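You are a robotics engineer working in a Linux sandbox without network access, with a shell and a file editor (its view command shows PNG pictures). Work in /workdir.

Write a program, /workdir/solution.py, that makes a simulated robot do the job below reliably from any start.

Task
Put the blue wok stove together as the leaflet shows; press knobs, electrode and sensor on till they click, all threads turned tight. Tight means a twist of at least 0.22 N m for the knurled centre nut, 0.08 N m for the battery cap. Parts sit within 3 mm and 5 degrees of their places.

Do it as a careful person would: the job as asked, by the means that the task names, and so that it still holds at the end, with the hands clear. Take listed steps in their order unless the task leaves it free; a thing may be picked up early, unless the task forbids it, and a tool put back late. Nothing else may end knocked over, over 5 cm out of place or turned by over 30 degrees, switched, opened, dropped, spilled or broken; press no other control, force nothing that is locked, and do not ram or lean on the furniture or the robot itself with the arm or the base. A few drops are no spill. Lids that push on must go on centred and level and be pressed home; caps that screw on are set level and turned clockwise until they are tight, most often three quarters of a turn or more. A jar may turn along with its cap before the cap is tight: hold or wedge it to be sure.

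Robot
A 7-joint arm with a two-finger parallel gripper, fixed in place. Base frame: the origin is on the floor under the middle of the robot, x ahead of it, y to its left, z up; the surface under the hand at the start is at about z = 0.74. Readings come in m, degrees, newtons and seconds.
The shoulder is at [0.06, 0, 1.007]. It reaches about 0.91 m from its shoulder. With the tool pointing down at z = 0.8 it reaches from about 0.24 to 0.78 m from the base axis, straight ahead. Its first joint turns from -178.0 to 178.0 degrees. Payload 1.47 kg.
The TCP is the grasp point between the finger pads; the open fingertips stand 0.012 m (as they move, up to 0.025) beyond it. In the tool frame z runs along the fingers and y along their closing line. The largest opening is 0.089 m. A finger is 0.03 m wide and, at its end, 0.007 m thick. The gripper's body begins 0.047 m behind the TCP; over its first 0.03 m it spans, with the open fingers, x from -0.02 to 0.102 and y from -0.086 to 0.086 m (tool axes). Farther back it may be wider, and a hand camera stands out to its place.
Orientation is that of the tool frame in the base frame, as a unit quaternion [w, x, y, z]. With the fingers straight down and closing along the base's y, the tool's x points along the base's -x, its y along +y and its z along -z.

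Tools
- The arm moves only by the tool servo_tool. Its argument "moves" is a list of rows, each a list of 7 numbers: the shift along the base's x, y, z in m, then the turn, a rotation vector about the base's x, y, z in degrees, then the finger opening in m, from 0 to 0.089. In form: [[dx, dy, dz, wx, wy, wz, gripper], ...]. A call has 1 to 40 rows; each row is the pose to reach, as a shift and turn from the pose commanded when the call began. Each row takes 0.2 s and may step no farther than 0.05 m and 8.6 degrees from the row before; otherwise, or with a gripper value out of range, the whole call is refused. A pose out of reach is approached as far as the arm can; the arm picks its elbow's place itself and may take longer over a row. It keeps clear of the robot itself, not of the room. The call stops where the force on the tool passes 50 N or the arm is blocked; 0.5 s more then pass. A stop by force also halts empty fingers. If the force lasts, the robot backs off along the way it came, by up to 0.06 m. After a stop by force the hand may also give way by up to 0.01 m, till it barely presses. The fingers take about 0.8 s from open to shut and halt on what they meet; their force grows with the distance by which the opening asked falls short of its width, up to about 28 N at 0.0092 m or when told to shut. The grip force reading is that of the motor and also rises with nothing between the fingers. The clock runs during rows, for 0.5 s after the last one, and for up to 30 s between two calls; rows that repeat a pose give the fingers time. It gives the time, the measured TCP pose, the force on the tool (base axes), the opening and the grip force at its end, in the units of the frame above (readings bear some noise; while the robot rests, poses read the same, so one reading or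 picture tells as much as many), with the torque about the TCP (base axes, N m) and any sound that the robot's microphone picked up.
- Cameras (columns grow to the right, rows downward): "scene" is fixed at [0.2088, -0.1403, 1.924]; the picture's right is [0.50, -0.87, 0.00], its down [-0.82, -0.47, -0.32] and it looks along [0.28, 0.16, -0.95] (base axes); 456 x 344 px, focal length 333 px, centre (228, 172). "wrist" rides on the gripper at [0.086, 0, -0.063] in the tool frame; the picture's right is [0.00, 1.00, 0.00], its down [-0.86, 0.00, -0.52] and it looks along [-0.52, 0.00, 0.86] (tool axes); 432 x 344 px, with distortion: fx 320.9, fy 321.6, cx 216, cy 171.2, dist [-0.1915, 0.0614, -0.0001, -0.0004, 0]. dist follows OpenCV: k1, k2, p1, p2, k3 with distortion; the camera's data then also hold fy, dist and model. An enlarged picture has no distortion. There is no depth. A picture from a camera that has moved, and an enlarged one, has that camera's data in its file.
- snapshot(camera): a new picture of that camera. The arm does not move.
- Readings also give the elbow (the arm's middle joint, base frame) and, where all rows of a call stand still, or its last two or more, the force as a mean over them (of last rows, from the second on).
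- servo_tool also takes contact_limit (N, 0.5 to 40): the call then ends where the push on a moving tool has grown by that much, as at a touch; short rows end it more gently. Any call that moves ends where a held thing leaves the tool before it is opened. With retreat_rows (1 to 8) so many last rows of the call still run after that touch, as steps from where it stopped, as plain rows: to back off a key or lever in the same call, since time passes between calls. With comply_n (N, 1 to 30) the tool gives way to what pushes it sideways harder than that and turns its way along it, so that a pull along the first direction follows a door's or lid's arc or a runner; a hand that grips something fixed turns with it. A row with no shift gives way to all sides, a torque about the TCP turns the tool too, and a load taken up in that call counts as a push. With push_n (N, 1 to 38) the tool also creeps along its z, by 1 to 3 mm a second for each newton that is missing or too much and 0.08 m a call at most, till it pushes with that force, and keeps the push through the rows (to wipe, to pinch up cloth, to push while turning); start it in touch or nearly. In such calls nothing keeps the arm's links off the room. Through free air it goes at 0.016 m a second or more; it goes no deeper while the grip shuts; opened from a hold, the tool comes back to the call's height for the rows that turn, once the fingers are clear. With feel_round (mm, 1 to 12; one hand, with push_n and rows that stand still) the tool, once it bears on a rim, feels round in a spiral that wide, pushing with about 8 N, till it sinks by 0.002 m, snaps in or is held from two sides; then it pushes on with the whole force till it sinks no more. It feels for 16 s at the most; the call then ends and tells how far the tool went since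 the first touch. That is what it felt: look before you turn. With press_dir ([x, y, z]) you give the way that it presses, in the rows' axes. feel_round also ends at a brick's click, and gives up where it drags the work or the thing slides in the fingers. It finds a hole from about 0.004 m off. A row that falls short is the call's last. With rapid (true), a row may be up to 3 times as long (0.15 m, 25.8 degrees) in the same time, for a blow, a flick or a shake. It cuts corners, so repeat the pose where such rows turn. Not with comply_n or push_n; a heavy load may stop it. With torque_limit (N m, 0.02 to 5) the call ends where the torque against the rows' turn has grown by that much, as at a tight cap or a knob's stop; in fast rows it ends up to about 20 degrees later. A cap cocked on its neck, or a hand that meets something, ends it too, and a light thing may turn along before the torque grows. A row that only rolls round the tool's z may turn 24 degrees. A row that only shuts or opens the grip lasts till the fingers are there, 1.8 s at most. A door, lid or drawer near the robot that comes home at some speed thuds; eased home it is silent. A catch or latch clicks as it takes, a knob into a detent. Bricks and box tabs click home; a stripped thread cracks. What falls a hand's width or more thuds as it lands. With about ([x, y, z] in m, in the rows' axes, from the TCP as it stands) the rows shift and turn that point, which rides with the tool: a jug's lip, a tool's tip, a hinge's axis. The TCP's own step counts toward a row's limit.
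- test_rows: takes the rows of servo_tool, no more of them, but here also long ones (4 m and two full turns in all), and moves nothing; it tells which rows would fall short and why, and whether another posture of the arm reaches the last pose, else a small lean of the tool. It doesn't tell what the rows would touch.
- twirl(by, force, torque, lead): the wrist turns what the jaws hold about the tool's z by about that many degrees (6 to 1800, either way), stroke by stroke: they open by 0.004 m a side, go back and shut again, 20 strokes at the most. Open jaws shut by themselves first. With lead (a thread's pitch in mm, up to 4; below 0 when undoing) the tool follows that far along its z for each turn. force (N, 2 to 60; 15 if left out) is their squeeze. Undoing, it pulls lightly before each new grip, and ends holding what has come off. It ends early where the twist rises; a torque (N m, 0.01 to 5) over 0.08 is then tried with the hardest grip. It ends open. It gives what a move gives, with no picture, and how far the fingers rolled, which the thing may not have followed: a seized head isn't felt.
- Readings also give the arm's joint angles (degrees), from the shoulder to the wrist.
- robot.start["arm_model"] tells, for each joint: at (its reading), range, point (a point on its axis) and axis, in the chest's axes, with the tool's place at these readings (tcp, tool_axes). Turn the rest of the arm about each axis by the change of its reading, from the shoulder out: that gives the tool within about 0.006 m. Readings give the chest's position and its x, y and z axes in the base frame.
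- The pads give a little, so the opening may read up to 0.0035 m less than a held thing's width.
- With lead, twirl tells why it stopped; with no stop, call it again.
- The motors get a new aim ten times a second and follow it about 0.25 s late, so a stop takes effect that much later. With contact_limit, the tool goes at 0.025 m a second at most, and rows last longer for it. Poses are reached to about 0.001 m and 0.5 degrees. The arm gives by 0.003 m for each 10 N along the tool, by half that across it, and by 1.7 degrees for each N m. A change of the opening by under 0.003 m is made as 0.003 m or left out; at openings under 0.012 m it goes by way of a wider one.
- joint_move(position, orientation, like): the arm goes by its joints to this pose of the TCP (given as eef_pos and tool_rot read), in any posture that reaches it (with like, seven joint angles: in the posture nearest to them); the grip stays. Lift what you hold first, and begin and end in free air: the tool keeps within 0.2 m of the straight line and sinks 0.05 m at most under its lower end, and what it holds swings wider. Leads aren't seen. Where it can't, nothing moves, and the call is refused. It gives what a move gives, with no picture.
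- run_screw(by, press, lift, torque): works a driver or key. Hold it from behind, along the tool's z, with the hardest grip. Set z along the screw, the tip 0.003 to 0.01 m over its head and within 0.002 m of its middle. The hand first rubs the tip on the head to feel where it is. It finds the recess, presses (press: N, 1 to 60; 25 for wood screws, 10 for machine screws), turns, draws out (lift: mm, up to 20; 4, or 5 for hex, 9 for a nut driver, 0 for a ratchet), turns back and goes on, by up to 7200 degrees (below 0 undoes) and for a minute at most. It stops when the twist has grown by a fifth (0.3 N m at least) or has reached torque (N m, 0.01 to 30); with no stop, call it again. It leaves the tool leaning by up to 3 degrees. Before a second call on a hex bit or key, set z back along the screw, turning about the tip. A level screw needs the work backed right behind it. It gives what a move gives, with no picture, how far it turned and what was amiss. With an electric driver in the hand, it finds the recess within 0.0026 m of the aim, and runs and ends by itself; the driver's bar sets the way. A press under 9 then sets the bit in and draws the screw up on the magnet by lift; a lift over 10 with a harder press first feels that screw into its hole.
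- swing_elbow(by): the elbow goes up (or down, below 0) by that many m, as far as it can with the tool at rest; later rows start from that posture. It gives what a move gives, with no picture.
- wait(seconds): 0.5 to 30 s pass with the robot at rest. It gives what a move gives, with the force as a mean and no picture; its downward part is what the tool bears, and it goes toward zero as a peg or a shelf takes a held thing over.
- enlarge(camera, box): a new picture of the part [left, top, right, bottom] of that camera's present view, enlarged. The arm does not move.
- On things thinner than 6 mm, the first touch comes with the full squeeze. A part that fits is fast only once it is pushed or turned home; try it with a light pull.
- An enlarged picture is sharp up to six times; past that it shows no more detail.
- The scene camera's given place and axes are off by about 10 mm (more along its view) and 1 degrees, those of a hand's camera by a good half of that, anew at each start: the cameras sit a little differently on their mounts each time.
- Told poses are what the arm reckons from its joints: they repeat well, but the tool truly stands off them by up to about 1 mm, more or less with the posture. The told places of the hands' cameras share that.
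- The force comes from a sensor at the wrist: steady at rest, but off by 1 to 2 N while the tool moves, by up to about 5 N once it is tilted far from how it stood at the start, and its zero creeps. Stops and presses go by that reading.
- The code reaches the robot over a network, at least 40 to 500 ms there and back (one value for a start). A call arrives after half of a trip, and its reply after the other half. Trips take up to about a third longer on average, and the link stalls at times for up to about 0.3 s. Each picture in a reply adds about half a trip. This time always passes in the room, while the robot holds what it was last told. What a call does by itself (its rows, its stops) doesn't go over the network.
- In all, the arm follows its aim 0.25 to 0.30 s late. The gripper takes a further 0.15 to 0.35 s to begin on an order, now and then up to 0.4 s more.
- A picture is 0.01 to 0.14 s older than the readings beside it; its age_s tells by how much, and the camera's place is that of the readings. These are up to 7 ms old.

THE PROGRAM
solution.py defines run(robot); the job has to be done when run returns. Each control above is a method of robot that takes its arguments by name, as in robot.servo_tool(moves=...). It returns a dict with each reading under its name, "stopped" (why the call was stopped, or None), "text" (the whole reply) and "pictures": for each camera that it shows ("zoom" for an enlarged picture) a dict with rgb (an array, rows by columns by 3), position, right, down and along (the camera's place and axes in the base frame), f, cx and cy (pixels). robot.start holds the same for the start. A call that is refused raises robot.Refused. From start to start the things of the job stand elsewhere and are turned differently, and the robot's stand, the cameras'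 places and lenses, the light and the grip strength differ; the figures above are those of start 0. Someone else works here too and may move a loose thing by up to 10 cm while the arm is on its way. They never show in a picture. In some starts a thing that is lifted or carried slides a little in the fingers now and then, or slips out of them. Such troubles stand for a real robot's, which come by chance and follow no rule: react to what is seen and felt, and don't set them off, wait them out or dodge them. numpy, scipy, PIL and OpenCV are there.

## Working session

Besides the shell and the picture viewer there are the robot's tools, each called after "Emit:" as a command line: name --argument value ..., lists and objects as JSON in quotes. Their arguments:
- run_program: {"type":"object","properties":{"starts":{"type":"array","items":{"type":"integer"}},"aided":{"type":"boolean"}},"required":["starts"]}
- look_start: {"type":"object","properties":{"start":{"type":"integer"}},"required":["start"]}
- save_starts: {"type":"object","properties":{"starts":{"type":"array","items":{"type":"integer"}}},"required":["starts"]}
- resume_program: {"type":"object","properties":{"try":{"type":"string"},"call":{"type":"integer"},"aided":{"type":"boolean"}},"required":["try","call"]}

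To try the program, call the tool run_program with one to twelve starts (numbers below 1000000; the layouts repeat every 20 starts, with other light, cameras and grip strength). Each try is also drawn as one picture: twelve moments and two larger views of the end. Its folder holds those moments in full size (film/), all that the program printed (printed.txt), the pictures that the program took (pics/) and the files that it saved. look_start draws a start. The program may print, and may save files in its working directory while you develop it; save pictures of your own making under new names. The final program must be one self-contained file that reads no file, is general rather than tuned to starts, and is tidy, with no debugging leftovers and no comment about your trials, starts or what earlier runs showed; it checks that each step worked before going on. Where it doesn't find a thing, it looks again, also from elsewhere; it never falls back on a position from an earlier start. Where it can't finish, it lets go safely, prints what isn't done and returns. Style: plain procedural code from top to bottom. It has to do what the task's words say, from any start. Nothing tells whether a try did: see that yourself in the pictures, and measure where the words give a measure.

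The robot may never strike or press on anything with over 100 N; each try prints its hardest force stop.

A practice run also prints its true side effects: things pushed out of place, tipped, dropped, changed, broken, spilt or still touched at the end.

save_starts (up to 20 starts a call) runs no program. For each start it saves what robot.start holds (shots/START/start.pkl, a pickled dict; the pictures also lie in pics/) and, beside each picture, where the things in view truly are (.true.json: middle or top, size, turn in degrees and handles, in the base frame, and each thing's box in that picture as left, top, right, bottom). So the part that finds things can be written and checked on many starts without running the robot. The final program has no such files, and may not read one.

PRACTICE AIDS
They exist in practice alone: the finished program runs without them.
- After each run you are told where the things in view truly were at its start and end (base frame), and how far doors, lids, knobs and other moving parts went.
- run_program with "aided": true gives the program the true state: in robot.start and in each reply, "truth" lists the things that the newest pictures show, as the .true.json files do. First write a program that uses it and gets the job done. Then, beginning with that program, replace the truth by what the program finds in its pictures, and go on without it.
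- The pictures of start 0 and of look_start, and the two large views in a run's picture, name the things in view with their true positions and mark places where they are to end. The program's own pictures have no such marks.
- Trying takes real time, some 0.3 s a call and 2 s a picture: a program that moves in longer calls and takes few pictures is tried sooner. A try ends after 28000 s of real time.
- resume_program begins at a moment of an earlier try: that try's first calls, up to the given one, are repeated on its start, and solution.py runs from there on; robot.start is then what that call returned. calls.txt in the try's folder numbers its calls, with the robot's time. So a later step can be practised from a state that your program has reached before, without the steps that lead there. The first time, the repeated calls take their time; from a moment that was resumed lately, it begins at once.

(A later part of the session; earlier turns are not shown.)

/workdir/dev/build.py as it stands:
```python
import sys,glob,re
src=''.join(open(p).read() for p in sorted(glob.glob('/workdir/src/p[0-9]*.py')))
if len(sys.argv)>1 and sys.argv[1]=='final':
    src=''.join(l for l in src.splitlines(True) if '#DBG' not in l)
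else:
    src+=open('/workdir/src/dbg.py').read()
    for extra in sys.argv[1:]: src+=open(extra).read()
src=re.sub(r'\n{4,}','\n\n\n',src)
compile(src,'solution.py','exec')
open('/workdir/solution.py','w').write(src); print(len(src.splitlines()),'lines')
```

```bash
cd /workdir && cat src/dbg.py dev/sum.py dev/kept.py; ls tmp | head -50; ls runs | tail -30
```

```text
# ---- debugging (not part of the final program)
import pickle, time
np.set_printoptions(precision=2, suppress=True, linewidth=200)
_LOG = dict(pictures=[], kept=[], lines=[])
_TRUE = {'wok stove body': 'stove', 'drip pan': 'pan', 'air collar': 'collar', 'burner body': 'burner', 'large flame ring': 'large ring', 'small flame ring': 'small ring', 'burner cap': 'burner cap', 'wind shield': 'shield', 'igniter battery': 'battery', 'pan support': 'support', 'knurled centre nut': 'nut', 'spark electrode': 'electrode', 'flame sensor': 'sensor', 'battery cap': 'battery cap', 'valve knob': 'knob'}
def vec(T): return np.r_[T[:3, 3], Rotation.from_matrix(T[:3, :3]).as_rotvec(degrees=True)]
def trace(*a):
    with open('trace.txt', 'a') as f: print(*a, file=f)
def record(picture):
    _LOG['pictures'].append(dict(picture, truth=state.truth, cal=state.calibration, wood=getattr(state, 'wood', None), things={k: t.frame for k, t in state.things.items()}))
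def keep(shot, label, things):
    _LOG['kept'].append((len(_LOG['pictures']) - 1, label, [([k for k, v in SHAPES.items() if v is f][0], T) for f, T in things]))
def truth_gap(name, frame):
    mid = apply(frame, SHAPES[kind_of(name)].middle)
    c = [t for t in state.truth or [] if _TRUE.get(t['name']) == kind_of(name)]
    if not c: return ''
    t = min(c, key=lambda t: length(np.array(t['centre']) * 1000 - mid))
    return 'TRUE %s tilt %s z %s' % (np.array(t['centre']) * 1000 - mid, t['tilt'], [round(z * 1000 - TABLE) for z in t['foot_top_z']])
class Stop(Exception): pass
def peek(name):
    if state.truth is None: return ''
    r = state.robot.snapshot(camera='scene')
    return [(np.round(np.array(t['centre']) * 1000 - [0, 0, TABLE]), 'tilt', t['tilt']) for t in r.get('truth') or [] if _TRUE.get(t['name']) == kind_of(name)]
def finale():
    if state.truth is None or 'stove' not in state.things: return
    stove = state.things['stove'].frame
    swing(viewpoint(apply(stove, [-35, 0, 50]), 400, bearing(stove[:3, 3]) + 180, 20))
    T = {(t['name'], tuple(t['centre'])): t for cam in ('scene', 'wrist') for t in state.robot.snapshot(camera=cam).get('truth') or []}.values()
    c = [np.array(t['centre']) * 1000 for t in T if t['name'] == 'wok stove body'][0]
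    frame = pose((*(c + 26 * stove[:3, 0])[:2], TABLE), heading(stove[:3, 0]))
    out = []
    for name, place in PLACES.items():
        mid = apply(frame @ place, SHAPES[kind_of(name)].middle)
        c = [t for t in T if _TRUE.get(t['name']) == kind_of(name)]
        if not c: out.append(name + ':?'); continue
        t = min(c, key=lambda t: length(np.array(t['centre']) * 1000 - mid))
        d = np.array(t['centre']) * 1000 - mid
        if length(d) > 1.9 or t['tilt'] > 1: out.append('%s:%s/%s' % (name, np.round(d, 1).tolist(), t['tilt']))
    trace('FINAL', ' '.join(out))
_run = run
def run(robot):
    import traceback
    try: _run(robot)
    except Stop as e:
        trace('STOP', e); print('STOP', e)
    except Exception:
        trace(traceback.format_exc()); print('CRASH', traceback.format_exc()[-600:])
    finally:
        trace('END', state.reply['clock'], 'cpu', round(time.process_time()))
        pickle.dump(_LOG, open('log.pkl', 'wb'))
# compact view of what was unusual in runs: sum.py prefix
import sys,glob,re,numpy as np
def nums(s): return [float(x) for x in re.findall(r'-?\d+\.?\d*(?:e-?\d+)?',s)]
for d in sorted(sum([glob.glob('/workdir/runs/%s*'%a) for a in sys.argv[1:]],[]),key=lambda d:(d.split('/')[-1][:3],int(d.split('start')[-1]))):
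    try: lines=open(d+'/trace.txt').read().splitlines()
    except Exception: print(d,'no trace'); continue
    print('#',d.split('/')[-1],open(d+'/printed.txt').read().strip()[-100:].replace('\n',' ') if 1 else '',lines[-1])
    name='survey'; out={}
    for l in lines:
        l=re.sub(r'\s+',' ',l.strip()).replace('[ ','[').replace(' ]',']').replace('np.float64','').replace('array','')
        if l.startswith('=='): name=' '.join(l.split()[1:-1]); plans=0; low=0; continue
        o=out.setdefault(name,[]); k=l.split(' ')[0]; v=nums(l)
        if k=='plan':
            plans+=1
            if plans>1 or 'None' in l: o.append('PLAN'+(' None' if 'None' in l else ''))
        elif k=='hover':
            if v[3]<0.35 or max(map(abs,v[:2]))>2.5: o.append(l[:90])
        elif k=='down':
            if max(map(abs,v[:3]))>1.6: o.append(l)
        elif k=='slide':
            t=nums(l.split('TRUE')[1]) if 'TRUE' in l else [0]*4
            if max(map(abs,v[:6]))>1.6 or max(v[6:8])<0.15 or 2.2<max(map(abs,t[:3]))<20: o.append('slide %s %s T%s'%(np.round(v[:6],1).tolist(),v[6:8],np.round(t[:4],1).tolist()))
        elif k=='stove' and name!='survey':
            if v[4]<1.5 or max(map(abs,v[:2]))>2: o.append(l)
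        elif k=='lowered':
            if v[5]>2.5 or v[1] or v[0] not in (0,-1): o.append('low%s h%s'%(v[:2],v[5]))
        elif k=='started':
            if abs(v[1]-110)>6 or abs(v[0]+0.8)>2: o.append(l[:100])
        elif k=='fast':
            if 'nut' not in name and name!='battery cap' or v[0]>4: o.append(l)
        elif k=='pushed':
            if v[0] not in (25,36): o.append(l)
        elif k=='screwed': 
            if v[1]!=2 or not (abs(v[0]-1480)<120 or abs(v[0]-740)<80): o.append(l)
        elif k in('ended','side'):
            t=nums(l.split('TRUE')[1]) if 'TRUE' in l else [0]*4
            if np.linalg.norm(v[:3])>2.2 or v[3]>2.5 or v[4]<0.33 or (2.6<np.linalg.norm(t[:3])<20) or t[3]>2: o.append(l[:100])
        elif k=='HEARD':
            if 'snap' not in l: o.append(l)
        elif k in('LOST','MOVED','STOP','NOT','stopped:','File','Traceback') or 'Error' in k or k.isupper() and k!='END': o.append(l[:170])
        elif k=='found' and name!='survey': o.append(l[:120])
    for n,o in out.items():
        if o: print('  ',n+':',' | '.join(o[:int(__import__('os').environ.get('N',14))]))
# usage: kept.py rundir out cols scale pattern|idx...
exec(open('/workdir/dev/off.py').read())
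import re
L=pickle.load(open(glob.glob('/workdir/runs/'+sys.argv[1]+'*/log.pkl')[0],'rb')); sc=float(sys.argv[4]); ims=[]
def shot_of(i):
    p=L['pictures'][i]; z=new_shot(p,p['cal'],p['wood'] if p['wood'] is not None else np.array([4.7,.26,0])); z.rgb=p['rgb']; return z
for a in sys.argv[5:]:
    if re.fullmatch(r'\d+(-\d+)?',a):
        r=list(map(int,a.split('-'))); items=[(i,'',[]) for i in range(r[0],min(r[-1]+1,len(L['pictures'])))]
    else: items=[k for k in L['kept'] if re.search(a,k[1])]
    for i,label,things in items:
        z=shot_of(i); im=draw(z,[(SHAPES[k],T) for k,T in things],sc)
        cv2.putText(im,f'{i} {label}',(3,15),0,0.5,(0,255,255),1); ims.append(im)
mont(ims,int(sys.argv[3]),sys.argv[2])
a.png
b.png
cal.pkl
col.pkl
exp1.py
exp2.py
m2.pkl
m3.pkl
scenes0.png
scenes10.png
t1.py
t2.py
t3.py
things0.pkl
things1.pkl
things10.pkl
things11.pkl
things12.pkl
things13.pkl
things14.pkl
things15.pkl
things16.pkl
things17.pkl
things18.pkl
things19.pkl
things2.pkl
things3.pkl
things4.pkl
things5.pkl
things6.pkl
things7.pkl
things8.pkl
things9.pkl
013_start6
013_start9
014_start1
014_start2
014_start3
014_start4
014_start5
014_start7
014_start8
014_start9
015_start2
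016_start2
017_start7
018_start10
018_start11
018_start12
018_start13
018_start14
018_start15
018_start16
018_start17
018_start18
018_start19
018_start2
018_start7
019_start18
020_start12
020_start13
020_start15
020_start7
```

```bash
cd /workdir && python3 dev/build.py && nproc && free -g && df -h /workdir | tail -1
```

```text
1867 lines
2
               total        used        free      shared  buff/cache   available
Mem:               3           0           3           0           0           3
Swap:              0           0           0
/dev/vda        252G  4.7G   77G   6% /
```

Emit:
run_program --starts '[20,21,23,24,25,26,28,29,30,38,33,39]' --aided true

```text
start 20: the program ran to its end; ended at 1294 s after 639 calls; force stops 0; side effects: none; picture: runs/021_start20/film.png
truly, at the start (base frame, m): wok stove body middle [0.534, 0.03, 0.792], turned -90.0 degrees; drip pan middle [0.425, 0.277, 0.749], turned -9.0 degrees; air collar middle [0.546, 0.216, 0.749], turned -117.0 degrees; burner body middle [0.652, -0.185, 0.754], turned -91.0 degrees; large flame ring middle [0.417, 0.441, 0.753], turned 102.0 degrees; small flame ring middle [0.668, 0.218, 0.75], turned -83.0 degrees; burner cap middle [0.45, -0.138, 0.748], turned 16.0 degrees; wind shield middle [0.689, 0.395, 0.77], turned 23.0 degrees; igniter battery middle [0.553, -0.138, 0.765], turned -33.0 degrees; pan support middle [0.644, -0.34, 0.803], turned -15.0 degrees; pan support middle [0.635, -0.375, 0.803], turned -15.0 degrees; pan support middle [0.625, -0.409, 0.803], turned -15.0 degrees; pan support middle [0.616, -0.444, 0.803], turned -15.0 degrees; knurled centre nut middle [0.543, -0.247, 0.75], turned -177.0 degrees; spark electrode middle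 [0.45, -0.269, 0.776], turned -86.0 degrees; flame sensor middle [0.454, -0.319, 0.776], turned -86.0 degrees
truly, at the end (base frame, m): wok stove body middle [0.534, 0.03, 0.792], turned -90.0 degrees; drip pan middle [0.559, 0.03, 0.795], turned -28.0 degrees; burner body middle [0.56, 0.03, 0.821], turned -70.0 degrees; large flame ring middle [0.56, 0.03, 0.832], turned 120.0 degrees; small flame ring middle [0.56, 0.03, 0.833], turned -103.0 degrees; burner cap middle [0.56, 0.031, 0.857], turned 86.0 degrees; wind shield middle [0.561, 0.031, 0.81], turned -2.0 degrees; pan support middle [0.628, 0.098, 0.831], turned 45.0 degrees; pan support middle [0.628, -0.038, 0.831], turned -45.0 degrees; pan support middle [0.491, 0.098, 0.831], turned 135.0 degrees; pan support middle [0.491, -0.038, 0.831], turned -135.0 degrees; spark electrode middle [0.56, 0.108, 0.82], turned 40.0 degrees; flame sensor middle [0.56, -0.048, 0.82], turned -135.0 degrees; battery cap middle [0.405, -0.056, 0.821], turned -169.0 degrees; valve knob middle [0.405, 0.115, 0.797], turned -106.0 degrees; valve knob middle [0.405, 0.059, 0.797], turned 56.0 degrees
The stove is put together.

start 21: the program ran to its end; ended at 697 s after 334 calls; force stops 0; side effects: none; picture: runs/021_start21/film.png
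truly, at the start (base frame, m): wok stove body middle [0.502, -0.011, 0.792], turned -89.0 degrees; drip pan middle [0.414, 0.239, 0.749], turned -100.0 degrees; air collar middle [0.583, 0.144, 0.749], turned -2.0 degrees; burner body middle [0.563, -0.237, 0.754], turned -75.0 degrees; large flame ring middle [0.416, 0.408, 0.753], turned -91.0 degrees; small flame ring middle [0.71, 0.167, 0.75], turned -104.0 degrees; burner cap middle [0.567, -0.475, 0.748], turned -67.0 degrees; wind shield middle [0.617, 0.33, 0.77], turned -90.0 degrees; igniter battery middle [0.586, -0.39, 0.765], turned 166.0 degrees; pan support middle [0.759, -0.366, 0.803], turned -28.0 degrees; pan support middle [0.742, -0.398, 0.803], turned -28.0 degrees; pan support middle [0.725, -0.43, 0.803], turned -28.0 degrees; pan support middle [0.708, -0.462, 0.803], turned -28.0 degrees; knurled centre nut middle [0.355, -0.34, 0.75], turned -165.0 degrees; battery cap middle [0.538, -0.345, 0.757], turned -7.0 degrees; valve knob middle [0.358, -0.237, 0.751], turned 32.0 degrees
truly, at the end (base frame, m): wok stove body middle [0.502, -0.011, 0.792], turned -89.0 degrees; drip pan middle [0.527, -0.011, 0.795], turned -150.0 degrees; burner body middle [0.528, -0.011, 0.821], turned -50.0 degrees; large flame ring middle [0.528, -0.011, 0.832], turned 165.0 degrees; small flame ring middle [0.529, -0.011, 0.833], turned -113.0 degrees; burner cap middle [0.528, -0.01, 0.857], turned -20.0 degrees; wind shield middle [0.529, -0.011, 0.81], turned -134.0 degrees; igniter battery middle [0.586, -0.39, 0.765], turned 166.0 degrees; pan support middle [0.759, -0.366, 0.803], turned -28.0 degrees; pan support middle [0.742, -0.398, 0.803], turned -28.0 degrees; pan support middle [0.725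, -0.43, 0.803], turned -28.0 degrees; pan support middle [0.708, -0.462, 0.803], turned -28.0 degrees; knurled centre nut middle [0.528, -0.011, 0.845], turned 123.0 degrees; flame sensor middle [0.53, -0.089, 0.82], turned -119.0 degrees; battery cap middle [0.538, -0.345, 0.757], turned -7.0 degrees; valve knob middle [0.358, -0.237, 0.751], turned 32.0 degrees
CRASH olution.py", line 868, in travel
    if leg and (follow(leg)["stopped"] or (carried and not grip_unchanged())):
                ~~~~~~^^^^^
  File "solution.py", line 754, in follow
    reply = note(state.robot.servo_tool(moves=np.array(rows).tolist(), **options))
                 ~~~~~~~~~~~~~~~~~~~~~~^^^^^^^^^^^^^^^^^^^^^^^^^^^^^^^^^^^^^^^^^^
           ~~~~~~~~~~~~^^
Refused: row 19 steps farther than a row can; nothing moved

start 23: the program ran to its end; ended at 1164 s after 614 calls; force stops 0; side effects: none; picture: runs/021_start23/film.png
truly, at the start (base frame, m): wok stove body middle [0.524, 0.022, 0.792], turned -91.0 degrees; drip pan middle [0.426, 0.228, 0.749], turned -90.0 degrees; air collar middle [0.536, 0.182, 0.749], turned -29.0 degrees; burner body middle [0.602, -0.19, 0.754], turned -79.0 degrees; large flame ring middle [0.399, 0.415, 0.753], turned 73.0 degrees; small flame ring middle [0.745, 0.196, 0.75], turned -65.0 degrees; burner cap middle [0.793, -0.224, 0.748], turned 2.0 degrees; wind shield middle [0.635, 0.384, 0.77], turned 161.0 degrees; igniter battery middle [0.743, -0.274, 0.765], turned -174.0 degrees; pan support middle [0.618, -0.294, 0.803], turned -2.0 degrees; pan support middle [0.617, -0.33, 0.803], turned -2.0 degrees; pan support middle [0.616, -0.366, 0.803], turned -2.0 degrees; pan support middle [0.614, -0.402, 0.803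], turned -2.0 degrees; knurled centre nut middle [0.367, -0.155, 0.75], turned 8.0 degrees; battery cap middle [0.554, -0.524, 0.757], turned 15.0 degrees; valve knob middle [0.376, -0.215, 0.751], turned -8.0 degrees
truly, at the end (base frame, m): wok stove body middle [0.524, 0.022, 0.792], turned -91.0 degrees; drip pan middle [0.549, 0.022, 0.795], turned -106.0 degrees; burner body middle [0.55, 0.022, 0.821], turned -57.0 degrees; large flame ring middle [0.551, 0.022, 0.832], turned -46.0 degrees; small flame ring middle [0.55, 0.022, 0.833], turned -151.0 degrees; burner cap middle [0.551, 0.022, 0.857], turned 6.0 degrees; wind shield middle [0.55, 0.022, 0.81], turned 109.0 degrees; pan support middle [0.62, 0.089, 0.831], turned 44.0 degrees; pan support middle [0.617, -0.047, 0.831], turned -46.0 degrees; pan support middle [0.483, 0.091, 0.831], turned 134.0 degrees; pan support middle [0.481, -0.046, 0.831], turned -136.0 degrees; spark electrode middle [0.552, 0.1, 0.82], turned 26.0 degrees; flame sensor middle [0.549, -0.056, 0.82], turned -151.0 degrees; battery cap middle [0.394, -0.061, 0.821], turned 107.0 degrees; valve knob middle [0.397, 0.11, 0.797], turned 81.0 degrees; valve knob middle [0.396, 0.054, 0.797], turned 48.0 degrees
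The stove is put together.

start 24: the program ran to its end; ended at 1110 s after 585 calls; force stops 0; side effects: none; picture: runs/021_start24/film.png
truly, at the start (base frame, m): wok stove body middle [0.401, -0.296, 0.792], turned -133.0 degrees; drip pan middle [0.466, -0.056, 0.749], turned 129.0 degrees; air collar middle [0.563, -0.211, 0.749], turned 122.0 degrees; burner body middle [0.266, -0.464, 0.754], turned 138.0 degrees; large flame ring middle [0.655, 0.13, 0.753], turned -60.0 degrees; small flame ring middle [0.643, -0.094, 0.75], turned 38.0 degrees; burner cap middle [0.36, -0.541, 0.748], turned 32.0 degrees; wind shield middle [0.835, -0.169, 0.77], turned -48.0 degrees; igniter battery middle [0.331, -0.689, 0.765], turned 9.0 degrees; pan support middle [0.219, -0.564, 0.803], turned -47.0 degrees; pan support middle [0.193, -0.589, 0.803], turned -47.0 degrees; pan support middle [0.166, -0.613, 0.803], turned -47.0 degrees; pan support middle [0.14, -0.638, 0.803], turned -47.0 degrees; knurled centre nut middle [0.084, -0.552, 0.75], turned 108.0 degrees; spark electrode middle [0.136, -0.306, 0.776], turned -123.0 degrees; flame sensor middle [0.109, -0.348, 0.776], turned -123.0 degrees
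truly, at the end (base frame, m): wok stove body middle [0.401, -0.296, 0.792], turned -133.0 degrees; drip pan middle [0.42, -0.314, 0.795], turned 111.0 degrees; burner body middle [0.42, -0.313, 0.821], turned 160.0 degrees; large flame ring middle [0.421, -0.314, 0.832], turned -49.0 degrees; small flame ring middle [0.42, -0.314, 0.833], turned 21.0 degrees; burner cap middle [0.42, -0.314, 0.857], turned 50.0 degrees; wind shield middle [0.42, -0.313, 0.81], turned -16.0 degrees; pan support middle [0.517, -0.31, 0.831], turned 2.0 degrees; pan support middle [0.425, -0.41, 0.831], turned -88.0 degrees; pan support middle [0.417, -0.217, 0.831], turned 92.0 degrees; pan support middle [0.324, -0.318, 0.831], turned -178.0 degrees; spark electrode middle [0.473, -0.256, 0.82], turned 2.0 degrees; flame sensor middle [0.368, -0.371, 0.82], turned -173.0 degrees; battery cap middle [0.248, -0.272, 0.821], turned 122.0 degrees; valve knob middle [0.326, -0.187, 0.797], turned -33.0 degrees; valve knob middle [0.288, -0.228, 0.797], turned 156.0 degrees
The stove is put together.

start 25: the program ran to its end; ended at 1305 s after 587 calls; force stops 0; side effects: none; picture: runs/021_start25/film.png
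truly, at the start (base frame, m): wok stove body middle [0.484, 0.03, 0.792], turned -90.0 degrees; drip pan middle [0.363, 0.255, 0.749], turned -87.0 degrees; air collar middle [0.492, 0.243, 0.749], turned 53.0 degrees; burner body middle [0.564, -0.192, 0.754], turned -166.0 degrees; large flame ring middle [0.352, 0.486, 0.753], turned 96.0 degrees; small flame ring middle [0.558, 0.259, 0.75], turned 92.0 degrees; burner cap middle [0.44, -0.153, 0.748], turned -173.0 degrees; wind shield middle [0.601, 0.478, 0.77], turned 120.0 degrees; pan support middle [0.546, -0.355, 0.803], turned -8.0 degrees; pan support middle [0.541, -0.391, 0.803], turned -8.0 degrees; pan support middle [0.536, -0.426, 0.803], turned -8.0 degrees; pan support middle [0.531, -0.462, 0.803], turned -8.0 degrees; knurled centre nut middle [0.407, -0.422, 0.75], turned 28.0 degrees; battery cap middle [0.503, -0.526, 0.757], turned 25.0 degrees; valve knob middle [0.332, -0.161, 0.751], turned 33.0 degrees; valve knob middle [0.344, -0.441, 0.751], turned 151.0 degrees
truly, at the end (base frame, m): wok stove body middle [0.484, 0.03, 0.792], turned -90.0 degrees; drip pan middle [0.509, 0.03, 0.795], turned -113.0 degrees; burner body middle [0.511, 0.03, 0.821], turned -142.0 degrees; large flame ring middle [0.51, 0.03, 0.832], turned -9.0 degrees; small flame ring middle [0.509, 0.03, 0.833], turned 87.0 degrees; burner cap middle [0.51, 0.03, 0.857], turned -148.0 degrees; wind shield middle [0.51, 0.029, 0.81], turned 75.0 degrees; pan support middle [0.579, 0.098, 0.831], turned 45.0 degrees; pan support middle [0.578, -0.038, 0.831], turned -45.0 degrees; pan support middle [0.441, 0.098, 0.831], turned 135.0 degrees; pan support middle [0.442, -0.038, 0.831], turned -135.0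 degrees; spark electrode middle [0.51, 0.108, 0.82], turned 40.0 degrees; flame sensor middle [0.51, -0.048, 0.82], turned -135.0 degrees; battery cap middle [0.355, -0.056, 0.821], turned 121.0 degrees; valve knob middle [0.355, 0.059, 0.797], turned 13.0 degrees; valve knob middle [0.355, 0.003, 0.797], turned -104.0 degrees
The stove is put together.

start 26: the program ran to its end; ended at 1102 s after 589 calls; force stops 0; side effects: none; picture: runs/021_start26/film.png
truly, at the start (base frame, m): wok stove body middle [0.465, -0.284, 0.792], turned -141.0 degrees; drip pan middle [0.521, 0.002, 0.749], turned -131.0 degrees; air collar middle [0.61, -0.078, 0.749], turned -127.0 degrees; burner body middle [0.317, -0.482, 0.754], turned -145.0 degrees; large flame ring middle [0.681, 0.116, 0.753], turned -153.0 degrees; small flame ring middle [0.633, -0.173, 0.75], turned -101.0 degrees; wind shield middle [0.82, -0.095, 0.77], turned -114.0 degrees; pan support middle [0.284, -0.612, 0.803], turned -60.0 degrees; pan support middle [0.253, -0.63, 0.803], turned -60.0 degrees; pan support middle [0.222, -0.648, 0.803], turned -60.0 degrees; pan support middle [0.191, -0.666, 0.803], turned -60.0 degrees; knurled centre nut middle [0.227, -0.21, 0.75], turned -130.0 degrees; valve knob middle [0.187, -0.529, 0.751], turned 107.0 degrees; valve knob middle [0.186, -0.26, 0.751], turned -144.0 degrees
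truly, at the end (base frame, m): wok stove body middle [0.465, -0.284, 0.792], turned -141.0 degrees; drip pan middle [0.48, -0.304, 0.795], turned -168.0 degrees; burner body middle [0.481, -0.304, 0.821], turned -121.0 degrees; large flame ring middle [0.48, -0.304, 0.832], turned 90.0 degrees; small flame ring middle [0.481, -0.305, 0.833], turned -117.0 degrees; burner cap middle [0.481, -0.304, 0.857], turned -132.0 degrees; wind shield middle [0.481, -0.304, 0.81], turned -86.0 degrees; pan support middle [0.577, -0.314, 0.831], turned -6.0 degrees; pan support middle [0.47, -0.4, 0.831], turned -96.0 degrees; pan support middle [0.491, -0.208, 0.831], turned 84.0 degrees; pan support middle [0.385, -0.293, 0.831], turned 173.0 degrees; spark electrode middle [0.542, -0.255, 0.82], turned -26.0 degrees; flame sensor middle [0.42, -0.353, 0.82], turned -21.0 degrees; battery cap middle [0.317, -0.236, 0.821], turned -84.0 degrees; valve knob middle [0.451, -0.13, 0.797], turned -179.0 degrees; valve knob middle [0.363, -0.2, 0.797], turned -81.0 degrees
The stove is put together.

start 28: the program ran to its end; ended at 1116 s after 588 calls; force stops 0; side effects: none; picture: runs/021_start28/film.png
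truly, at the start (base frame, m): wok stove body middle [0.399, -0.286, 0.792], turned -135.0 degrees; drip pan middle [0.507, -0.081, 0.749], turned -139.0 degrees; air collar middle [0.489, 0.051, 0.749], turned 135.0 degrees; burner body middle [0.307, -0.49, 0.754], turned -143.0 degrees; large flame ring middle [0.616, 0.126, 0.753], turned -93.0 degrees; small flame ring middle [0.573, -0.22, 0.75], turned -132.0 degrees; burner cap middle [0.324, -0.714, 0.748], turned 167.0 degrees; wind shield middle [0.77, -0.128, 0.77], turned 31.0 degrees; pan support middle [0.2, -0.546, 0.803], turned -38.0 degrees; pan support middle [0.178, -0.574, 0.803], turned -38.0 degrees; pan support middle [0.156, -0.602, 0.803], turned -38.0 degrees; pan support middle [0.134, -0.631, 0.803], turned -38.0 degrees; knurled centre nut middle [0.022, -0.671, 0.75], turned -115.0 degrees; battery cap middle [-0.001, -0.599, 0.757], turned -53.0 degrees; valve knob middle [0.216, -0.349, 0.751], turned 74.0 degrees; valve knob middle [0.137, -0.423, 0.751], turned -39.0 degrees
truly, at the end (base frame, m): wok stove body middle [0.399, -0.285, 0.792], turned -135.0 degrees; drip pan middle [0.417, -0.304, 0.795], turned -159.0 degrees; burner body middle [0.418, -0.304, 0.821], turned -118.0 degrees; large flame ring middle [0.418, -0.304, 0.832], turned 162.0 degrees; small flame ring middle [0.417, -0.304, 0.833], turned -167.0 degrees; burner cap middle [0.417, -0.304, 0.857], turned -162.0 degrees; wind shield middle [0.417, -0.304, 0.81], turned -8.0 degrees; pan support middle [0.515, -0.304, 0.831], turned 0.0 degrees; pan support middle [0.418, -0.4, 0.831], turned -90.0 degrees; pan support middle [0.417, -0.207, 0.831], turned 90.0 degrees; pan support middle [0.321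, -0.303, 0.831], turned 180.0 degrees; spark electrode middle [0.472, -0.249, 0.82], turned 40.0 degrees; flame sensor middle [0.362, -0.359, 0.82], turned -141.0 degrees; battery cap middle [0.247, -0.255, 0.821], turned 27.0 degrees; valve knob middle [0.289, -0.213, 0.797], turned 156.0 degrees; valve knob middle [0.368, -0.134, 0.797], turned 51.0 degrees
The stove is put together.

start 29: the program ran to its end; ended at 839 s after 406 calls; force stops 0; side effects: none; picture: runs/021_start29/film.png
truly, at the start (base frame, m): wok stove body middle [0.525, 0.074, 0.792], turned -89.0 degrees; drip pan middle [0.415, 0.311, 0.749], turned -82.0 degrees; air collar middle [0.66, 0.241, 0.749], turned 76.0 degrees; burner body middle [0.662, -0.135, 0.754], turned -2.0 degrees; large flame ring middle [0.434, 0.479, 0.753], turned 108.0 degrees; small flame ring middle [0.574, 0.249, 0.75], turned 109.0 degrees; burner cap middle [0.496, -0.171, 0.748], turned 51.0 degrees; wind shield middle [0.673, 0.454, 0.77], turned -19.0 degrees; igniter battery middle [0.373, -0.1, 0.765], turned -117.0 degrees; pan support middle [0.663, -0.282, 0.803], turned 11.0 degrees; pan support middle [0.67, -0.317, 0.803], turned 11.0 degrees; pan support middle [0.677, -0.353, 0.803], turned 11.0 degrees; pan support middle [0.684, -0.388, 0.803], turned 11.0 degrees; knurled centre nut middle [0.398, -0.403, 0.75], turned -66.0 degrees; spark electrode middle [0.552, -0.264, 0.776], turned -88.0 degrees; flame sensor middle [0.554, -0.313, 0.776], turned -88.0 degrees
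truly, at the end (base frame, m): wok stove body middle [0.525, 0.074, 0.792], turned -89.0 degrees; drip pan middle [0.551, 0.075, 0.795], turned -106.0 degrees; burner body middle [0.552, 0.075, 0.821], turned 23.0 degrees; large flame ring middle [0.551, 0.074, 0.832], turned 69.0 degrees; small flame ring middle [0.551, 0.074, 0.833], turned -21.0 degrees; burner cap middle [0.551, 0.075, 0.857], turned 82.0 degrees; wind shield middle [0.552, 0.075, 0.81], turned -28.0 degrees; igniter battery middle [0.373, -0.1, 0.765], turned -117.0 degrees; pan support middle [0.619, 0.144, 0.831], turned 46.0 degrees; pan support middle [0.62, 0.007, 0.831], turned -44.0 degrees; pan support middle [0.482, 0.142, 0.831], turned 136.0 degrees; pan support middle [0.684, -0.388, 0.803], turned 11.0 degrees; knurled centre nut middle [0.551, 0.075, 0.845], turned -76.0 degrees; spark electrode middle [0.55, 0.153, 0.82], turned 50.0 degrees; flame sensor middle [0.552, -0.003, 0.82], turned 35.0 degrees; battery cap middle [0.526, -0.443, 0.757], turned 79.0 degrees
CRASH olution.py", line 868, in travel
    if leg and (follow(leg)["stopped"] or (carried and not grip_unchanged())):
                ~~~~~~^^^^^
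  File "solution.py", line 754, in follow
    reply = note(state.robot.servo_tool(moves=np.array(rows).tolist(), **options))
                 ~~~~~~~~~~~~~~~~~~~~~~^^^^^^^^^^^^^^^^^^^^^^^^^^^^^^^^^^^^^^^^^^
           ~~~~~~~~~~~~^^
Refused: row 22 steps farther than a row can; nothing moved

start 30: the program ran to its end; ended at 1181 s after 616 calls; force stops 0; side effects: none; picture: runs/021_start30/film.png
truly, at the start (base frame, m): wok stove body middle [0.478, 0.135, 0.792], turned -91.0 degrees; drip pan middle [0.425, 0.374, 0.749], turned -112.0 degrees; air collar middle [0.342, 0.494, 0.749], turned 2.0 degrees; burner body middle [0.536, -0.076, 0.754], turned -92.0 degrees; large flame ring middle [0.387, 0.635, 0.753], turned -86.0 degrees; small flame ring middle [0.606, 0.317, 0.75], turned -42.0 degrees; burner cap middle [0.399, -0.031, 0.748], turned 17.0 degrees; wind shield middle [0.718, 0.52, 0.77], turned -136.0 degrees; igniter battery middle [0.347, -0.104, 0.765], turned -62.0 degrees; pan support middle [0.693, -0.202, 0.803], turned -22.0 degrees; pan support middle [0.679, -0.235, 0.803], turned -22.0 degrees; pan support middle [0.665, -0.268, 0.803], turned -22.0 degrees; pan support middle [0.652, -0.302, 0.803], turned -22.0 degrees; knurled centre nut middle [0.418, -0.287, 0.75], turned -164.0 degrees; spark electrode middle [0.529, -0.18, 0.776], turned -107.0 degrees; flame sensor middle [0.515, -0.227, 0.776], turned -107.0 degrees
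truly, at the end (base frame, m): wok stove body middle [0.478, 0.135, 0.792], turned -91.0 degrees; drip pan middle [0.504, 0.133, 0.795], turned -143.0 degrees; burner body middle [0.505, 0.134, 0.821], turned -62.0 degrees; large flame ring middle [0.505, 0.134, 0.832], turned -176.0 degrees; small flame ring middle [0.505, 0.135, 0.833], turned -84.0 degrees; burner cap middle [0.504, 0.134, 0.857], turned 101.0 degrees; wind shield middle [0.505, 0.134, 0.81], turned -97.0 degrees; pan support middle [0.435, 0.068, 0.831], turned -136.0 degrees; pan support middle [0.571, 0.065, 0.831], turned -46.0 degrees; pan support middle [0.574, 0.201, 0.831], turned 44.0 degrees; pan support middle [0.437, 0.204, 0.831], turned 134.0 degrees; spark electrode middle [0.506, 0.212, 0.82], turned 4.0 degrees; flame sensor middle [0.503, 0.056, 0.82], turned 9.0 degrees; battery cap middle [0.348, 0.051, 0.821], turned 175.0 degrees; valve knob middle [0.351, 0.222, 0.797], turned -130.0 degrees; valve knob middle [0.35, 0.166, 0.797], turned 172.0 degrees
The stove is put together.

start 38: the program ran to its end; ended at 1159 s after 612 calls; force stops 0; side effects: none; picture: runs/021_start38/film.png
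truly, at the start (base frame, m): wok stove body middle [0.503, 0.083, 0.792], turned -88.0 degrees; drip pan middle [0.402, 0.313, 0.749], turned -92.0 degrees; air collar middle [0.513, 0.314, 0.749], turned -75.0 degrees; burner body middle [0.682, -0.132, 0.754], turned 178.0 degrees; large flame ring middle [0.379, 0.502, 0.753], turned -57.0 degrees; small flame ring middle [0.688, 0.264, 0.75], turned 102.0 degrees; burner cap middle [0.708, -0.333, 0.748], turned 148.0 degrees; wind shield middle [0.603, 0.503, 0.77], turned 178.0 degrees; pan support middle [0.615, -0.251, 0.803], turned 0.0 degrees; pan support middle [0.615, -0.287, 0.803], turned 0.0 degrees; pan support middle [0.615, -0.323, 0.803], turned 0.0 degrees; pan support middle [0.615, -0.359, 0.803], turned 0.0 degrees; knurled centre nut middle [0.567, -0.092, 0.75], turned -97.0 degrees; battery cap middle [0.474, -0.362, 0.757], turned -91.0 degrees; valve knob middle [0.552, -0.167, 0.751], turned 155.0 degrees; valve knob middle [0.492, -0.165, 0.751], turned 25.0 degrees
truly, at the end (base frame, m): wok stove body middle [0.503, 0.083, 0.792], turned -88.0 degrees; drip pan middle [0.53, 0.084, 0.795], turned -115.0 degrees; burner body middle [0.529, 0.084, 0.821], turned -161.0 degrees; large flame ring middle [0.53, 0.084, 0.832], turned -107.0 degrees; small flame ring middle [0.53, 0.083, 0.833], turned 88.0 degrees; burner cap middle [0.53, 0.084, 0.857], turned 134.0 degrees; wind shield middle [0.53, 0.084, 0.81], turned 144.0 degrees; pan support middle [0.596, 0.154, 0.831], turned 47.0 degrees; pan support middle [0.6, 0.018, 0.831], turned -44.0 degrees; pan support middle [0.46, 0.151, 0.831], turned 136.0 degrees; pan support middle [0.463, 0.014, 0.831], turned -134.0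 degrees; spark electrode middle [0.527, 0.162, 0.82], turned 37.0 degrees; flame sensor middle [0.531, 0.006, 0.82], turned -138.0 degrees; battery cap middle [0.377, -0.006, 0.821], turned -1.0 degrees; valve knob middle [0.375, 0.053, 0.797], turned -133.0 degrees; valve knob middle [0.372, 0.165, 0.797], turned 121.0 degrees
The stove is put together.

start 33: the program ran to its end; ended at 1318 s after 591 calls; force stops 0; side effects: none; picture: runs/021_start33/film.png
truly, at the start (base frame, m): wok stove body middle [0.5, 0.043, 0.792], turned -92.0 degrees; drip pan middle [0.401, 0.283, 0.749], turned -97.0 degrees; air collar middle [0.507, 0.259, 0.749], turned -89.0 degrees; burner body middle [0.565, -0.172, 0.754], turned -6.0 degrees; large flame ring middle [0.353, 0.445, 0.753], turned -81.0 degrees; small flame ring middle [0.602, 0.25, 0.75], turned -48.0 degrees; burner cap middle [0.409, -0.158, 0.748], turned 75.0 degrees; wind shield middle [0.674, 0.466, 0.77], turned -29.0 degrees; pan support middle [0.706, -0.295, 0.803], turned -31.0 degrees; pan support middle [0.687, -0.326, 0.803], turned -31.0 degrees; pan support middle [0.669, -0.357, 0.803], turned -31.0 degrees; pan support middle [0.65, -0.388, 0.803], turned -31.0 degrees; knurled centre nut middle [0.278, -0.013, 0.75], turned -73.0 degrees; battery cap middle [0.334, -0.307, 0.757], turned 87.0 degrees; valve knob middle [0.533, -0.418, 0.751], turned 7.0 degrees; valve knob middle [0.351, -0.446, 0.751], turned -54.0 degrees
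truly, at the end (base frame, m): wok stove body middle [0.5, 0.043, 0.792], turned -92.0 degrees; drip pan middle [0.526, 0.041, 0.795], turned -124.0 degrees; burner body middle [0.526, 0.041, 0.821], turned 17.0 degrees; large flame ring middle [0.526, 0.041, 0.832], turned -72.0 degrees; small flame ring middle [0.527, 0.042, 0.833], turned -52.0 degrees; burner cap middle [0.526, 0.042, 0.857], turned 103.0 degrees; wind shield middle [0.526, 0.042, 0.81], turned -42.0 degrees; pan support middle [0.455, -0.024, 0.831], turned -137.0 degrees; pan support middle [0.46, 0.112, 0.831], turned 133.0 degrees; pan support middle [0.598, 0.108, 0.831], turned 43.0 degrees; pan support middle [0.592, -0.029, 0.831], turned -47.0 degrees; spark electrode middle [0.529, 0.12, 0.82], turned 32.0 degrees; flame sensor middle [0.523, -0.036, 0.82], turned -142.0 degrees; battery cap middle [0.368, -0.039, 0.821], turned -176.0 degrees; valve knob middle [0.374, 0.132, 0.797], turned -81.0 degrees; valve knob middle [0.372, 0.076, 0.797], turned 2.0 degrees
The stove is put together.

start 39: the program ran to its end; ended at 1374 s after 640 calls; force stops 1, the hardest at 51 N; side effects: none; picture: runs/021_start39/film.png
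truly, at the start (base frame, m): wok stove body middle [0.493, 0.095, 0.792], turned 86.0 degrees; drip pan middle [0.423, 0.366, 0.749], turned -19.0 degrees; air collar middle [0.563, 0.306, 0.749], turned -118.0 degrees; burner body middle [0.681, -0.162, 0.754], turned -99.0 degrees; large flame ring middle [0.402, 0.561, 0.753], turned -146.0 degrees; small flame ring middle [0.671, 0.27, 0.75], turned 98.0 degrees; burner cap middle [0.563, -0.091, 0.748], turned 79.0 degrees; wind shield middle [0.651, 0.481, 0.77], turned -168.0 degrees; igniter battery middle [0.74, -0.354, 0.765], turned 161.0 degrees; pan support middle [0.625, -0.262, 0.803], turned -2.0 degrees; pan support middle [0.623, -0.298, 0.803], turned -2.0 degrees; pan support middle [0.622, -0.334, 0.803], turned -2.0 degrees; pan support middle [0.621, -0.37, 0.803], turned -2.0 degrees; knurled centre nut middle [0.426, -0.075, 0.75], turned 138.0 degrees; spark electrode middle [0.379, -0.213, 0.776], turned -91.0 degrees; flame sensor middle [0.378, -0.263, 0.776], turned -91.0 degrees
truly, at the end (base frame, m): wok stove body middle [0.492, 0.097, 0.792], turned 87.0 degrees; drip pan middle [0.466, 0.098, 0.795], turned -48.0 degrees; burner body middle [0.466, 0.099, 0.821], turned -73.0 degrees; large flame ring middle [0.466, 0.098, 0.832], turned -129.0 degrees; small flame ring middle [0.467, 0.099, 0.833], turned 69.0 degrees; burner cap middle [0.467, 0.098, 0.857], turned 101.0 degrees; wind shield middle [0.466, 0.098, 0.81], turned -136.0 degrees; pan support middle [0.393, 0.034, 0.831], turned -138.0 degrees; pan support middle [0.402, 0.17, 0.831], turned 132.0 degrees; pan support middle [0.53, 0.026, 0.831], turned -48.0 degrees; pan support middle [0.539, 0.162, 0.831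], turned 44.0 degrees; spark electrode middle [0.461, 0.02, 0.82], turned 31.0 degrees; flame sensor middle [0.47, 0.176, 0.82], turned 37.0 degrees; battery cap middle [0.626, 0.175, 0.821], turned 87.0 degrees; valve knob middle [0.616, 0.004, 0.797], turned 150.0 degrees; valve knob middle [0.622, 0.116, 0.797], turned -19.0 degrees
The stove is put together.
```

```bash
cd /workdir && N=12 python3 dev/sum.py 021 | cut -c1-1000
```

```text
# 021_start20 The stove is put together. END 1292.9 cpu 67
   large ring: slide [0.2, 0.1, 5.5, -0.8, -0.1, -0.1] [0.21, 0.69] T[0.4, -0.0, 0.3, 1.0]
   support 1: low[-1.0, 0.0] h14.8
   support 2: ended [0.58 1.66 1.9] 0.5 0.73 TRUE [-0.86 -1.08 -2.25] tilt 0 z [40, 143]
   support 3: low[-1.0, 0.0] h37.0 | low[-4.0, 0.0] h37.3 | low[2.0, 0.0] h11.9 | ended [1.83 -1.49 -1.03] 3.4 0.75 TRUE [0.42 -0.23 0.68] tilt 4 z [37, 145] | PLAN
   support 4: NOT ARRIVED [-10.67 22.62 0.23 -0.02 -0.16 -0.4] [-39.2, 63.9, -8.7, 23.4, 7.9, 92.9, 62.1] | low[-1.0, 0.0] h38.8 | low[-4.0, 0.0] h39.3 | low[2.0, 0.0] h13.1
   knob 3: FINAL collar:? knob 3:[0.1, 55.9, -0.9]/0
# 021_start21 answer     raise Refused(got["refused"]) Refused: row 19 steps farther than a row can; nothing moved END 695.0 cpu 52
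   pan: NOT ARRIVED [-0.11 -0.53 0.48 -0.14 0.09 -0.65] [15.7, 7.0, 9.9, 138.6, -2.3, 34.4, 1.8]
   collar: slide [1.0, -0.0, 10.3, 0.3, -0.1, -0.0] [0.01, 0.59] T[2.0, -0.2, 0.9, 1.0]
# 021_start23 The stove is put together. END 1163.5 cpu 66
   nut: screwed 1692 2 7.6
   electrode: slide [0.3, 0.0, 2.7, 0.1, -0.3, -0.0] [0.08, 0.28] T[0.6, -1.9, -0.7, 0.0]
   support 2: ended [0.58 1.45 1.92] 0.7 0.8 TRUE [-0.89 -0.9 -2.27] tilt 0 z [40, 143]
   battery cap: PLAN None | PLAN | PLAN
   knob 3: FINAL knob 3:[1.5, 56.6, -0.9]/0
# 021_start24 The stove is put together. END 1110.1 cpu 64
   knob 3: FINAL knob 1:[-37.9, -41.0, -0.9]/0
# 021_start25 The stove is put together. END 1304.1 cpu 67
   support 3: stove [-0.14 0.05 -0.02] 0.29 1.4
   support 4: side [0.65 2.26 1.75] 1.7 0.63 TRUE [0.53 0.45 -2.1] tilt 0 z [12, 115]
   battery: hover [0.07 0.81 0.] 0.31 TRUE [-0.35 -0.93 0.25] tilt 0 z [0, 50]
   knob 3: FINAL nut:? battery:?
# 021_start26 The stove is put together. END 1101.6 cpu 66
   pan: slide [-0.2, 0.1, 2.8, 0.3, 0.2, -0.0] [0.69, 0.69] T[-0.1, -1.4, 0.2, 1.0]
   support 1: low[-1.0, 0.0] h4.1
   support 4: side [2.62 0.53 -0.16] 1.2 0.67 TRUE [-1.34 -0.77 -0.19] tilt 0 z [12, 115]
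   knob 3: FINAL nut:? battery:?
# 021_start28 The stove is put together. END 1116.0 cpu 67
   large ring: slide [-0.2, 0.1, 3.9, 0.7, 0.1, 0.0] [0.7, 0.71] T[-0.5, 0.0, -0.0, 1.0]
   shield: slide [0.3, 0.0, 4.2, -0.7, 0.1, 0.0] [0.8, 0.8] T[-0.6, 0.0, -0.3, 1.0]
   support 4: low[-1.0, 0.0] h23.9
   knob 3: FINAL nut:? battery:?
# 021_start29 answer     raise Refused(got["refused"]) Refused: row 22 steps farther than a row can; nothing moved END 836.6 cpu 58
# 021_start30 The stove is put together. END 1180.7 cpu 67
   battery: ended [-1.7 -0.83 -1.2] 0.5 0.57 TRUE [2.21 1.19 1.45] tilt 0 z [40, 90]
   knob 3: FINAL collar:? nut:? knob 3:[1.6, 55.3, -0.9]/0
# 021_start33 The stove is put together. END 1316.5 cpu 65
   small ring: slide [-0.0, 0.0, 7.3, -0.0, -0.1, -0.0] [0.18, 0.7] T[-0.4, 0.2, 0.2, 0.0]
   support 1: NOT ARRIVED [-0.32 -6.95 1.47 0.11 -0.2 -0.18] [-27.9, 63.8, 1.3, 23.6, -1.3, 92.7, -86.7]
   support 2: NOT ARRIVED [0.4 9.22 0.44 0.14 0.21 0.03] [-33.6, 67.4, -15.9, 17.4, 14.5, 95.7, 82.6]
   support 3: NOT ARRIVED [-1.69 -8.59 0.2 -0.3 -0.17 -0.16] [-25.3, 62.9, 2.0, 25.2, -1.9, 91.6, -83.7]
   support 4: NOT ARRIVED [-1.99 -14.67 -0.75 -0.09 -0.31 0.12] [-24.1, 62.2, 9.6, 26.5, -8.8, 91.6, -79.0]
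   knob 3: FINAL nut:? battery:?
# 021_start38 The stove is put together. END 1159.0 cpu 74
   burner cap: PLAN None | PLAN | PLAN
   knob 3: FINAL battery:?
# 021_start39 The stove is put together. END 1372.5 cpu 67
   support 1: stove [-0. 0.01 0.] 0.43 1.44
   battery cap: PLAN None | PLAN | PLAN | fast after 4.6 [-0.6 2.1 -1.2] | PLAN | hover [-1.67 2.77 0.] 0.53 | stove [1.27 -2.33 0.14] 0.5 2.84
   knob 1: stove [0.64 -2.48 0.05] 0.55 2.49
   knob 2: stove [0.95 -2.18 0.05] 0.54 2.74
   knob 3: stove [1.61 -2.95 0.06] 0.51 2.89 | stopped: stopped in row 10: the force on the tool passed its limit at 51 N (the readings are from after the stop); the commanded pose is now the measured one [-1.9 0. 3.7 | pushed 40 92.9 [-1.9 0. 3.7] | FINAL support 2:[-0.2, -2.2, -0.4]/0 battery:? knob 2:[-2.7, -55.1, -0.9]/0
```

```bash
cd /workdir && sed -n '/== battery cap/,$p' runs/021_start39/trace.txt | cut -c1-260
```

```text
== battery cap 955.6
  plan battery cap None inf
  plan battery cap [7.0, 0.0, 0.0, 180.0, 181.0, 25.0, 25.0] 5.6
   travel at 138 19
  hover [-0.05 -0.43  0.  ] 0.47 
  down [-0.18 -0.5  -1.07  0.41  0.17  0.09] [ 0.8  0.3 -0.6]
  shut 30.1 [ 0.9  0.4 -0.8]
  held [-0.38  0.01] free [-0.76 -0.11  0.68 -0.2  -0.08 -0.03] 0.55
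   travel at 226 25
  slide [ 0.06 -0.04 -0.01  0.33 -0.19  0.04] 0.62 0.62 
  plan battery cap [0.0, 0.0, 0.0, 181.0, 209.0, 25.0, 8.2] 4.6
   travel at 86 2
  hover [-0.24  0.58  0.  ] 0.55 
  down [ 0.59  0.32 -0.83  0.15 -0.06 -0.54] [ 0.8  0.4 -0.4]
  shut 29.6 [ 0.8  0.3 -0.4]
  held [ 1.08 -0.64] free [-0.93 -0.04  0.75  0.2  -0.24  0.  ] 0.47
   travel at 226 9
  stove [0.19 0.   0.01] 0.38 2.05
  slide [-0.18  0.08  0.09 -0.27 -0.39 -0.01] 0.55 0.55 
  lowered [0 0 0] [0.59 0.04] 0.3 [0.8 0.4 0. ]
  started -0.8 110 [ 0.6 -0.7  3.1] None
  started -1.0 110 [-3.  -3.8  3.4] None
  started -0.6 110 [-5.1 -5.3  3.9] None
  fast after 4.6 [-0.6  2.1 -1.2]
  plan battery cap [0.0, 0.0, 0.0, 178.0, 209.0, 14.5, 8.2] 4.8
   travel at 153 7
  hover [-1.67  2.77  0.  ] 0.53 
  down [ 0.07  0.39  0.85 -0.17 -0.4   0.26] [ 0.8  0.3 -0.3]
  shut 29.1 [0.2 2.1 0.2]
  held [0.22 0.03] free [-1.12 -0.04  0.88  0.35 -0.62 -0.  ] 0.48
  fast after 0.0 [ 0.9  1.9 -0.3]
  started -0.5 110 [-2.8 -0.5  3.6] None
  fast after 0.0 [-1.2 -0.6 -0.2]
  screwed 680 2 4.0
  stove [ 1.27 -2.33  0.14] 0.5 2.84
  ended [-1.65  0.05 -1.4 ] 0.2 0.58 
== knob 1 1221.3
  plan knob 1 [0.0, 0.0, 0.0, 182.0, 181.0, 25.0, 11.5] 4.4
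   travel at 193 11
  hover [-0.13 -0.51  0.  ] 0.63 
  down [ 0.3   0.29  0.29  0.55 -0.19 -0.07] [ 1.   0.2 -0.2]
  shut 33.3 [ 0.9  0.3 -0.2]
  held [-0.33 -0.64] free [ 0.03 -0.    0.06  0.12 -0.75 -0.  ] 0.55
   travel at 215 7
  stove [ 0.64 -2.48  0.05] 0.55 2.49
  slide [-0.07 -0.02 -0.05  0.19 -1.35  0.  ] 0.54 0.56 
  lowered [0 0 0] [0.33 0.08] 0.2 [-2.3  0.4  7. ]
   travel at 115 1
   HEARD ['heard: snap']
  pushed 36 92.8 [-15.5   0.2  28.6]
== knob 2 1266.9
  plan knob 2 [0.0, 0.0, 0.0, 179.0, 120.0, 25.0, 11.5] 4.9
   travel at 177 8
  hover [-0.39 -0.15  0.  ] 0.66 
  down [-0.28 -0.32  0.07  0.14  0.09  0.07] [0.8 0.3 0. ]
  shut 33.6 [0.6 0.3 0.2]
  held [-0.31 -0.35] free [ 0.17  0.03 -0.15  0.1  -0.7   0.  ] 0.56
   travel at 215 9
  stove [ 0.95 -2.18  0.05] 0.54 2.74
  slide [-0.27 -0.    0.3   0.01  0.07  0.  ] 0.63 0.63 
  lowered [0 0 0] [-0.49 -0.4 ] 0.5 [-3.1 -0.1  7.2]
   travel at 114 11
   HEARD ['heard: snap']
  pushed 36 93.3 [-15.3  -1.7  28.9]
== knob 3 1315.5
  plan knob 3 [0.0, 0.0, 0.0, 180.0, 215.0, 25.0, 11.5] 4.7
   travel at 117 14
  hover [-0.46 -0.05  0.  ] 0.62 
  down [ 0.31 -0.08  0.45  0.07 -0.15  0.13] [0.8 0.4 0.1]
  shut 32.0 [0.7 0.2 0.1]
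  held [-0.52 -0.33] free [ 0.11  0.05 -0.01  0.05 -0.62 -0.  ] 0.48
   travel at 170 15
  stove [ 1.61 -2.95  0.06] 0.51 2.89
  slide [-0.29 -0.05  0.3   0.1  -0.    0.01] 0.49 0.49 
  lowered [0 0 0] [0.59 0.07] 0.3 [-2.5 -0.1  7.2]
   travel at 129 8
  pushed 36 93.9 [-13.3  -2.8  27.1]
   HEARD ['heard: snap']
   stopped: stopped in row 10: the force on the tool passed its limit at 51 N (the readings are from after the stop); the commanded pose is now the measured one [-1.9  0.   3.7]
  pushed 40 92.9 [-1.9  0.   3.7]
FINAL support 2:[-0.2, -2.2, -0.4]/0 battery:? knob 2:[-2.7, -55.1, -0.9]/0
END 1372.5 cpu 67
```

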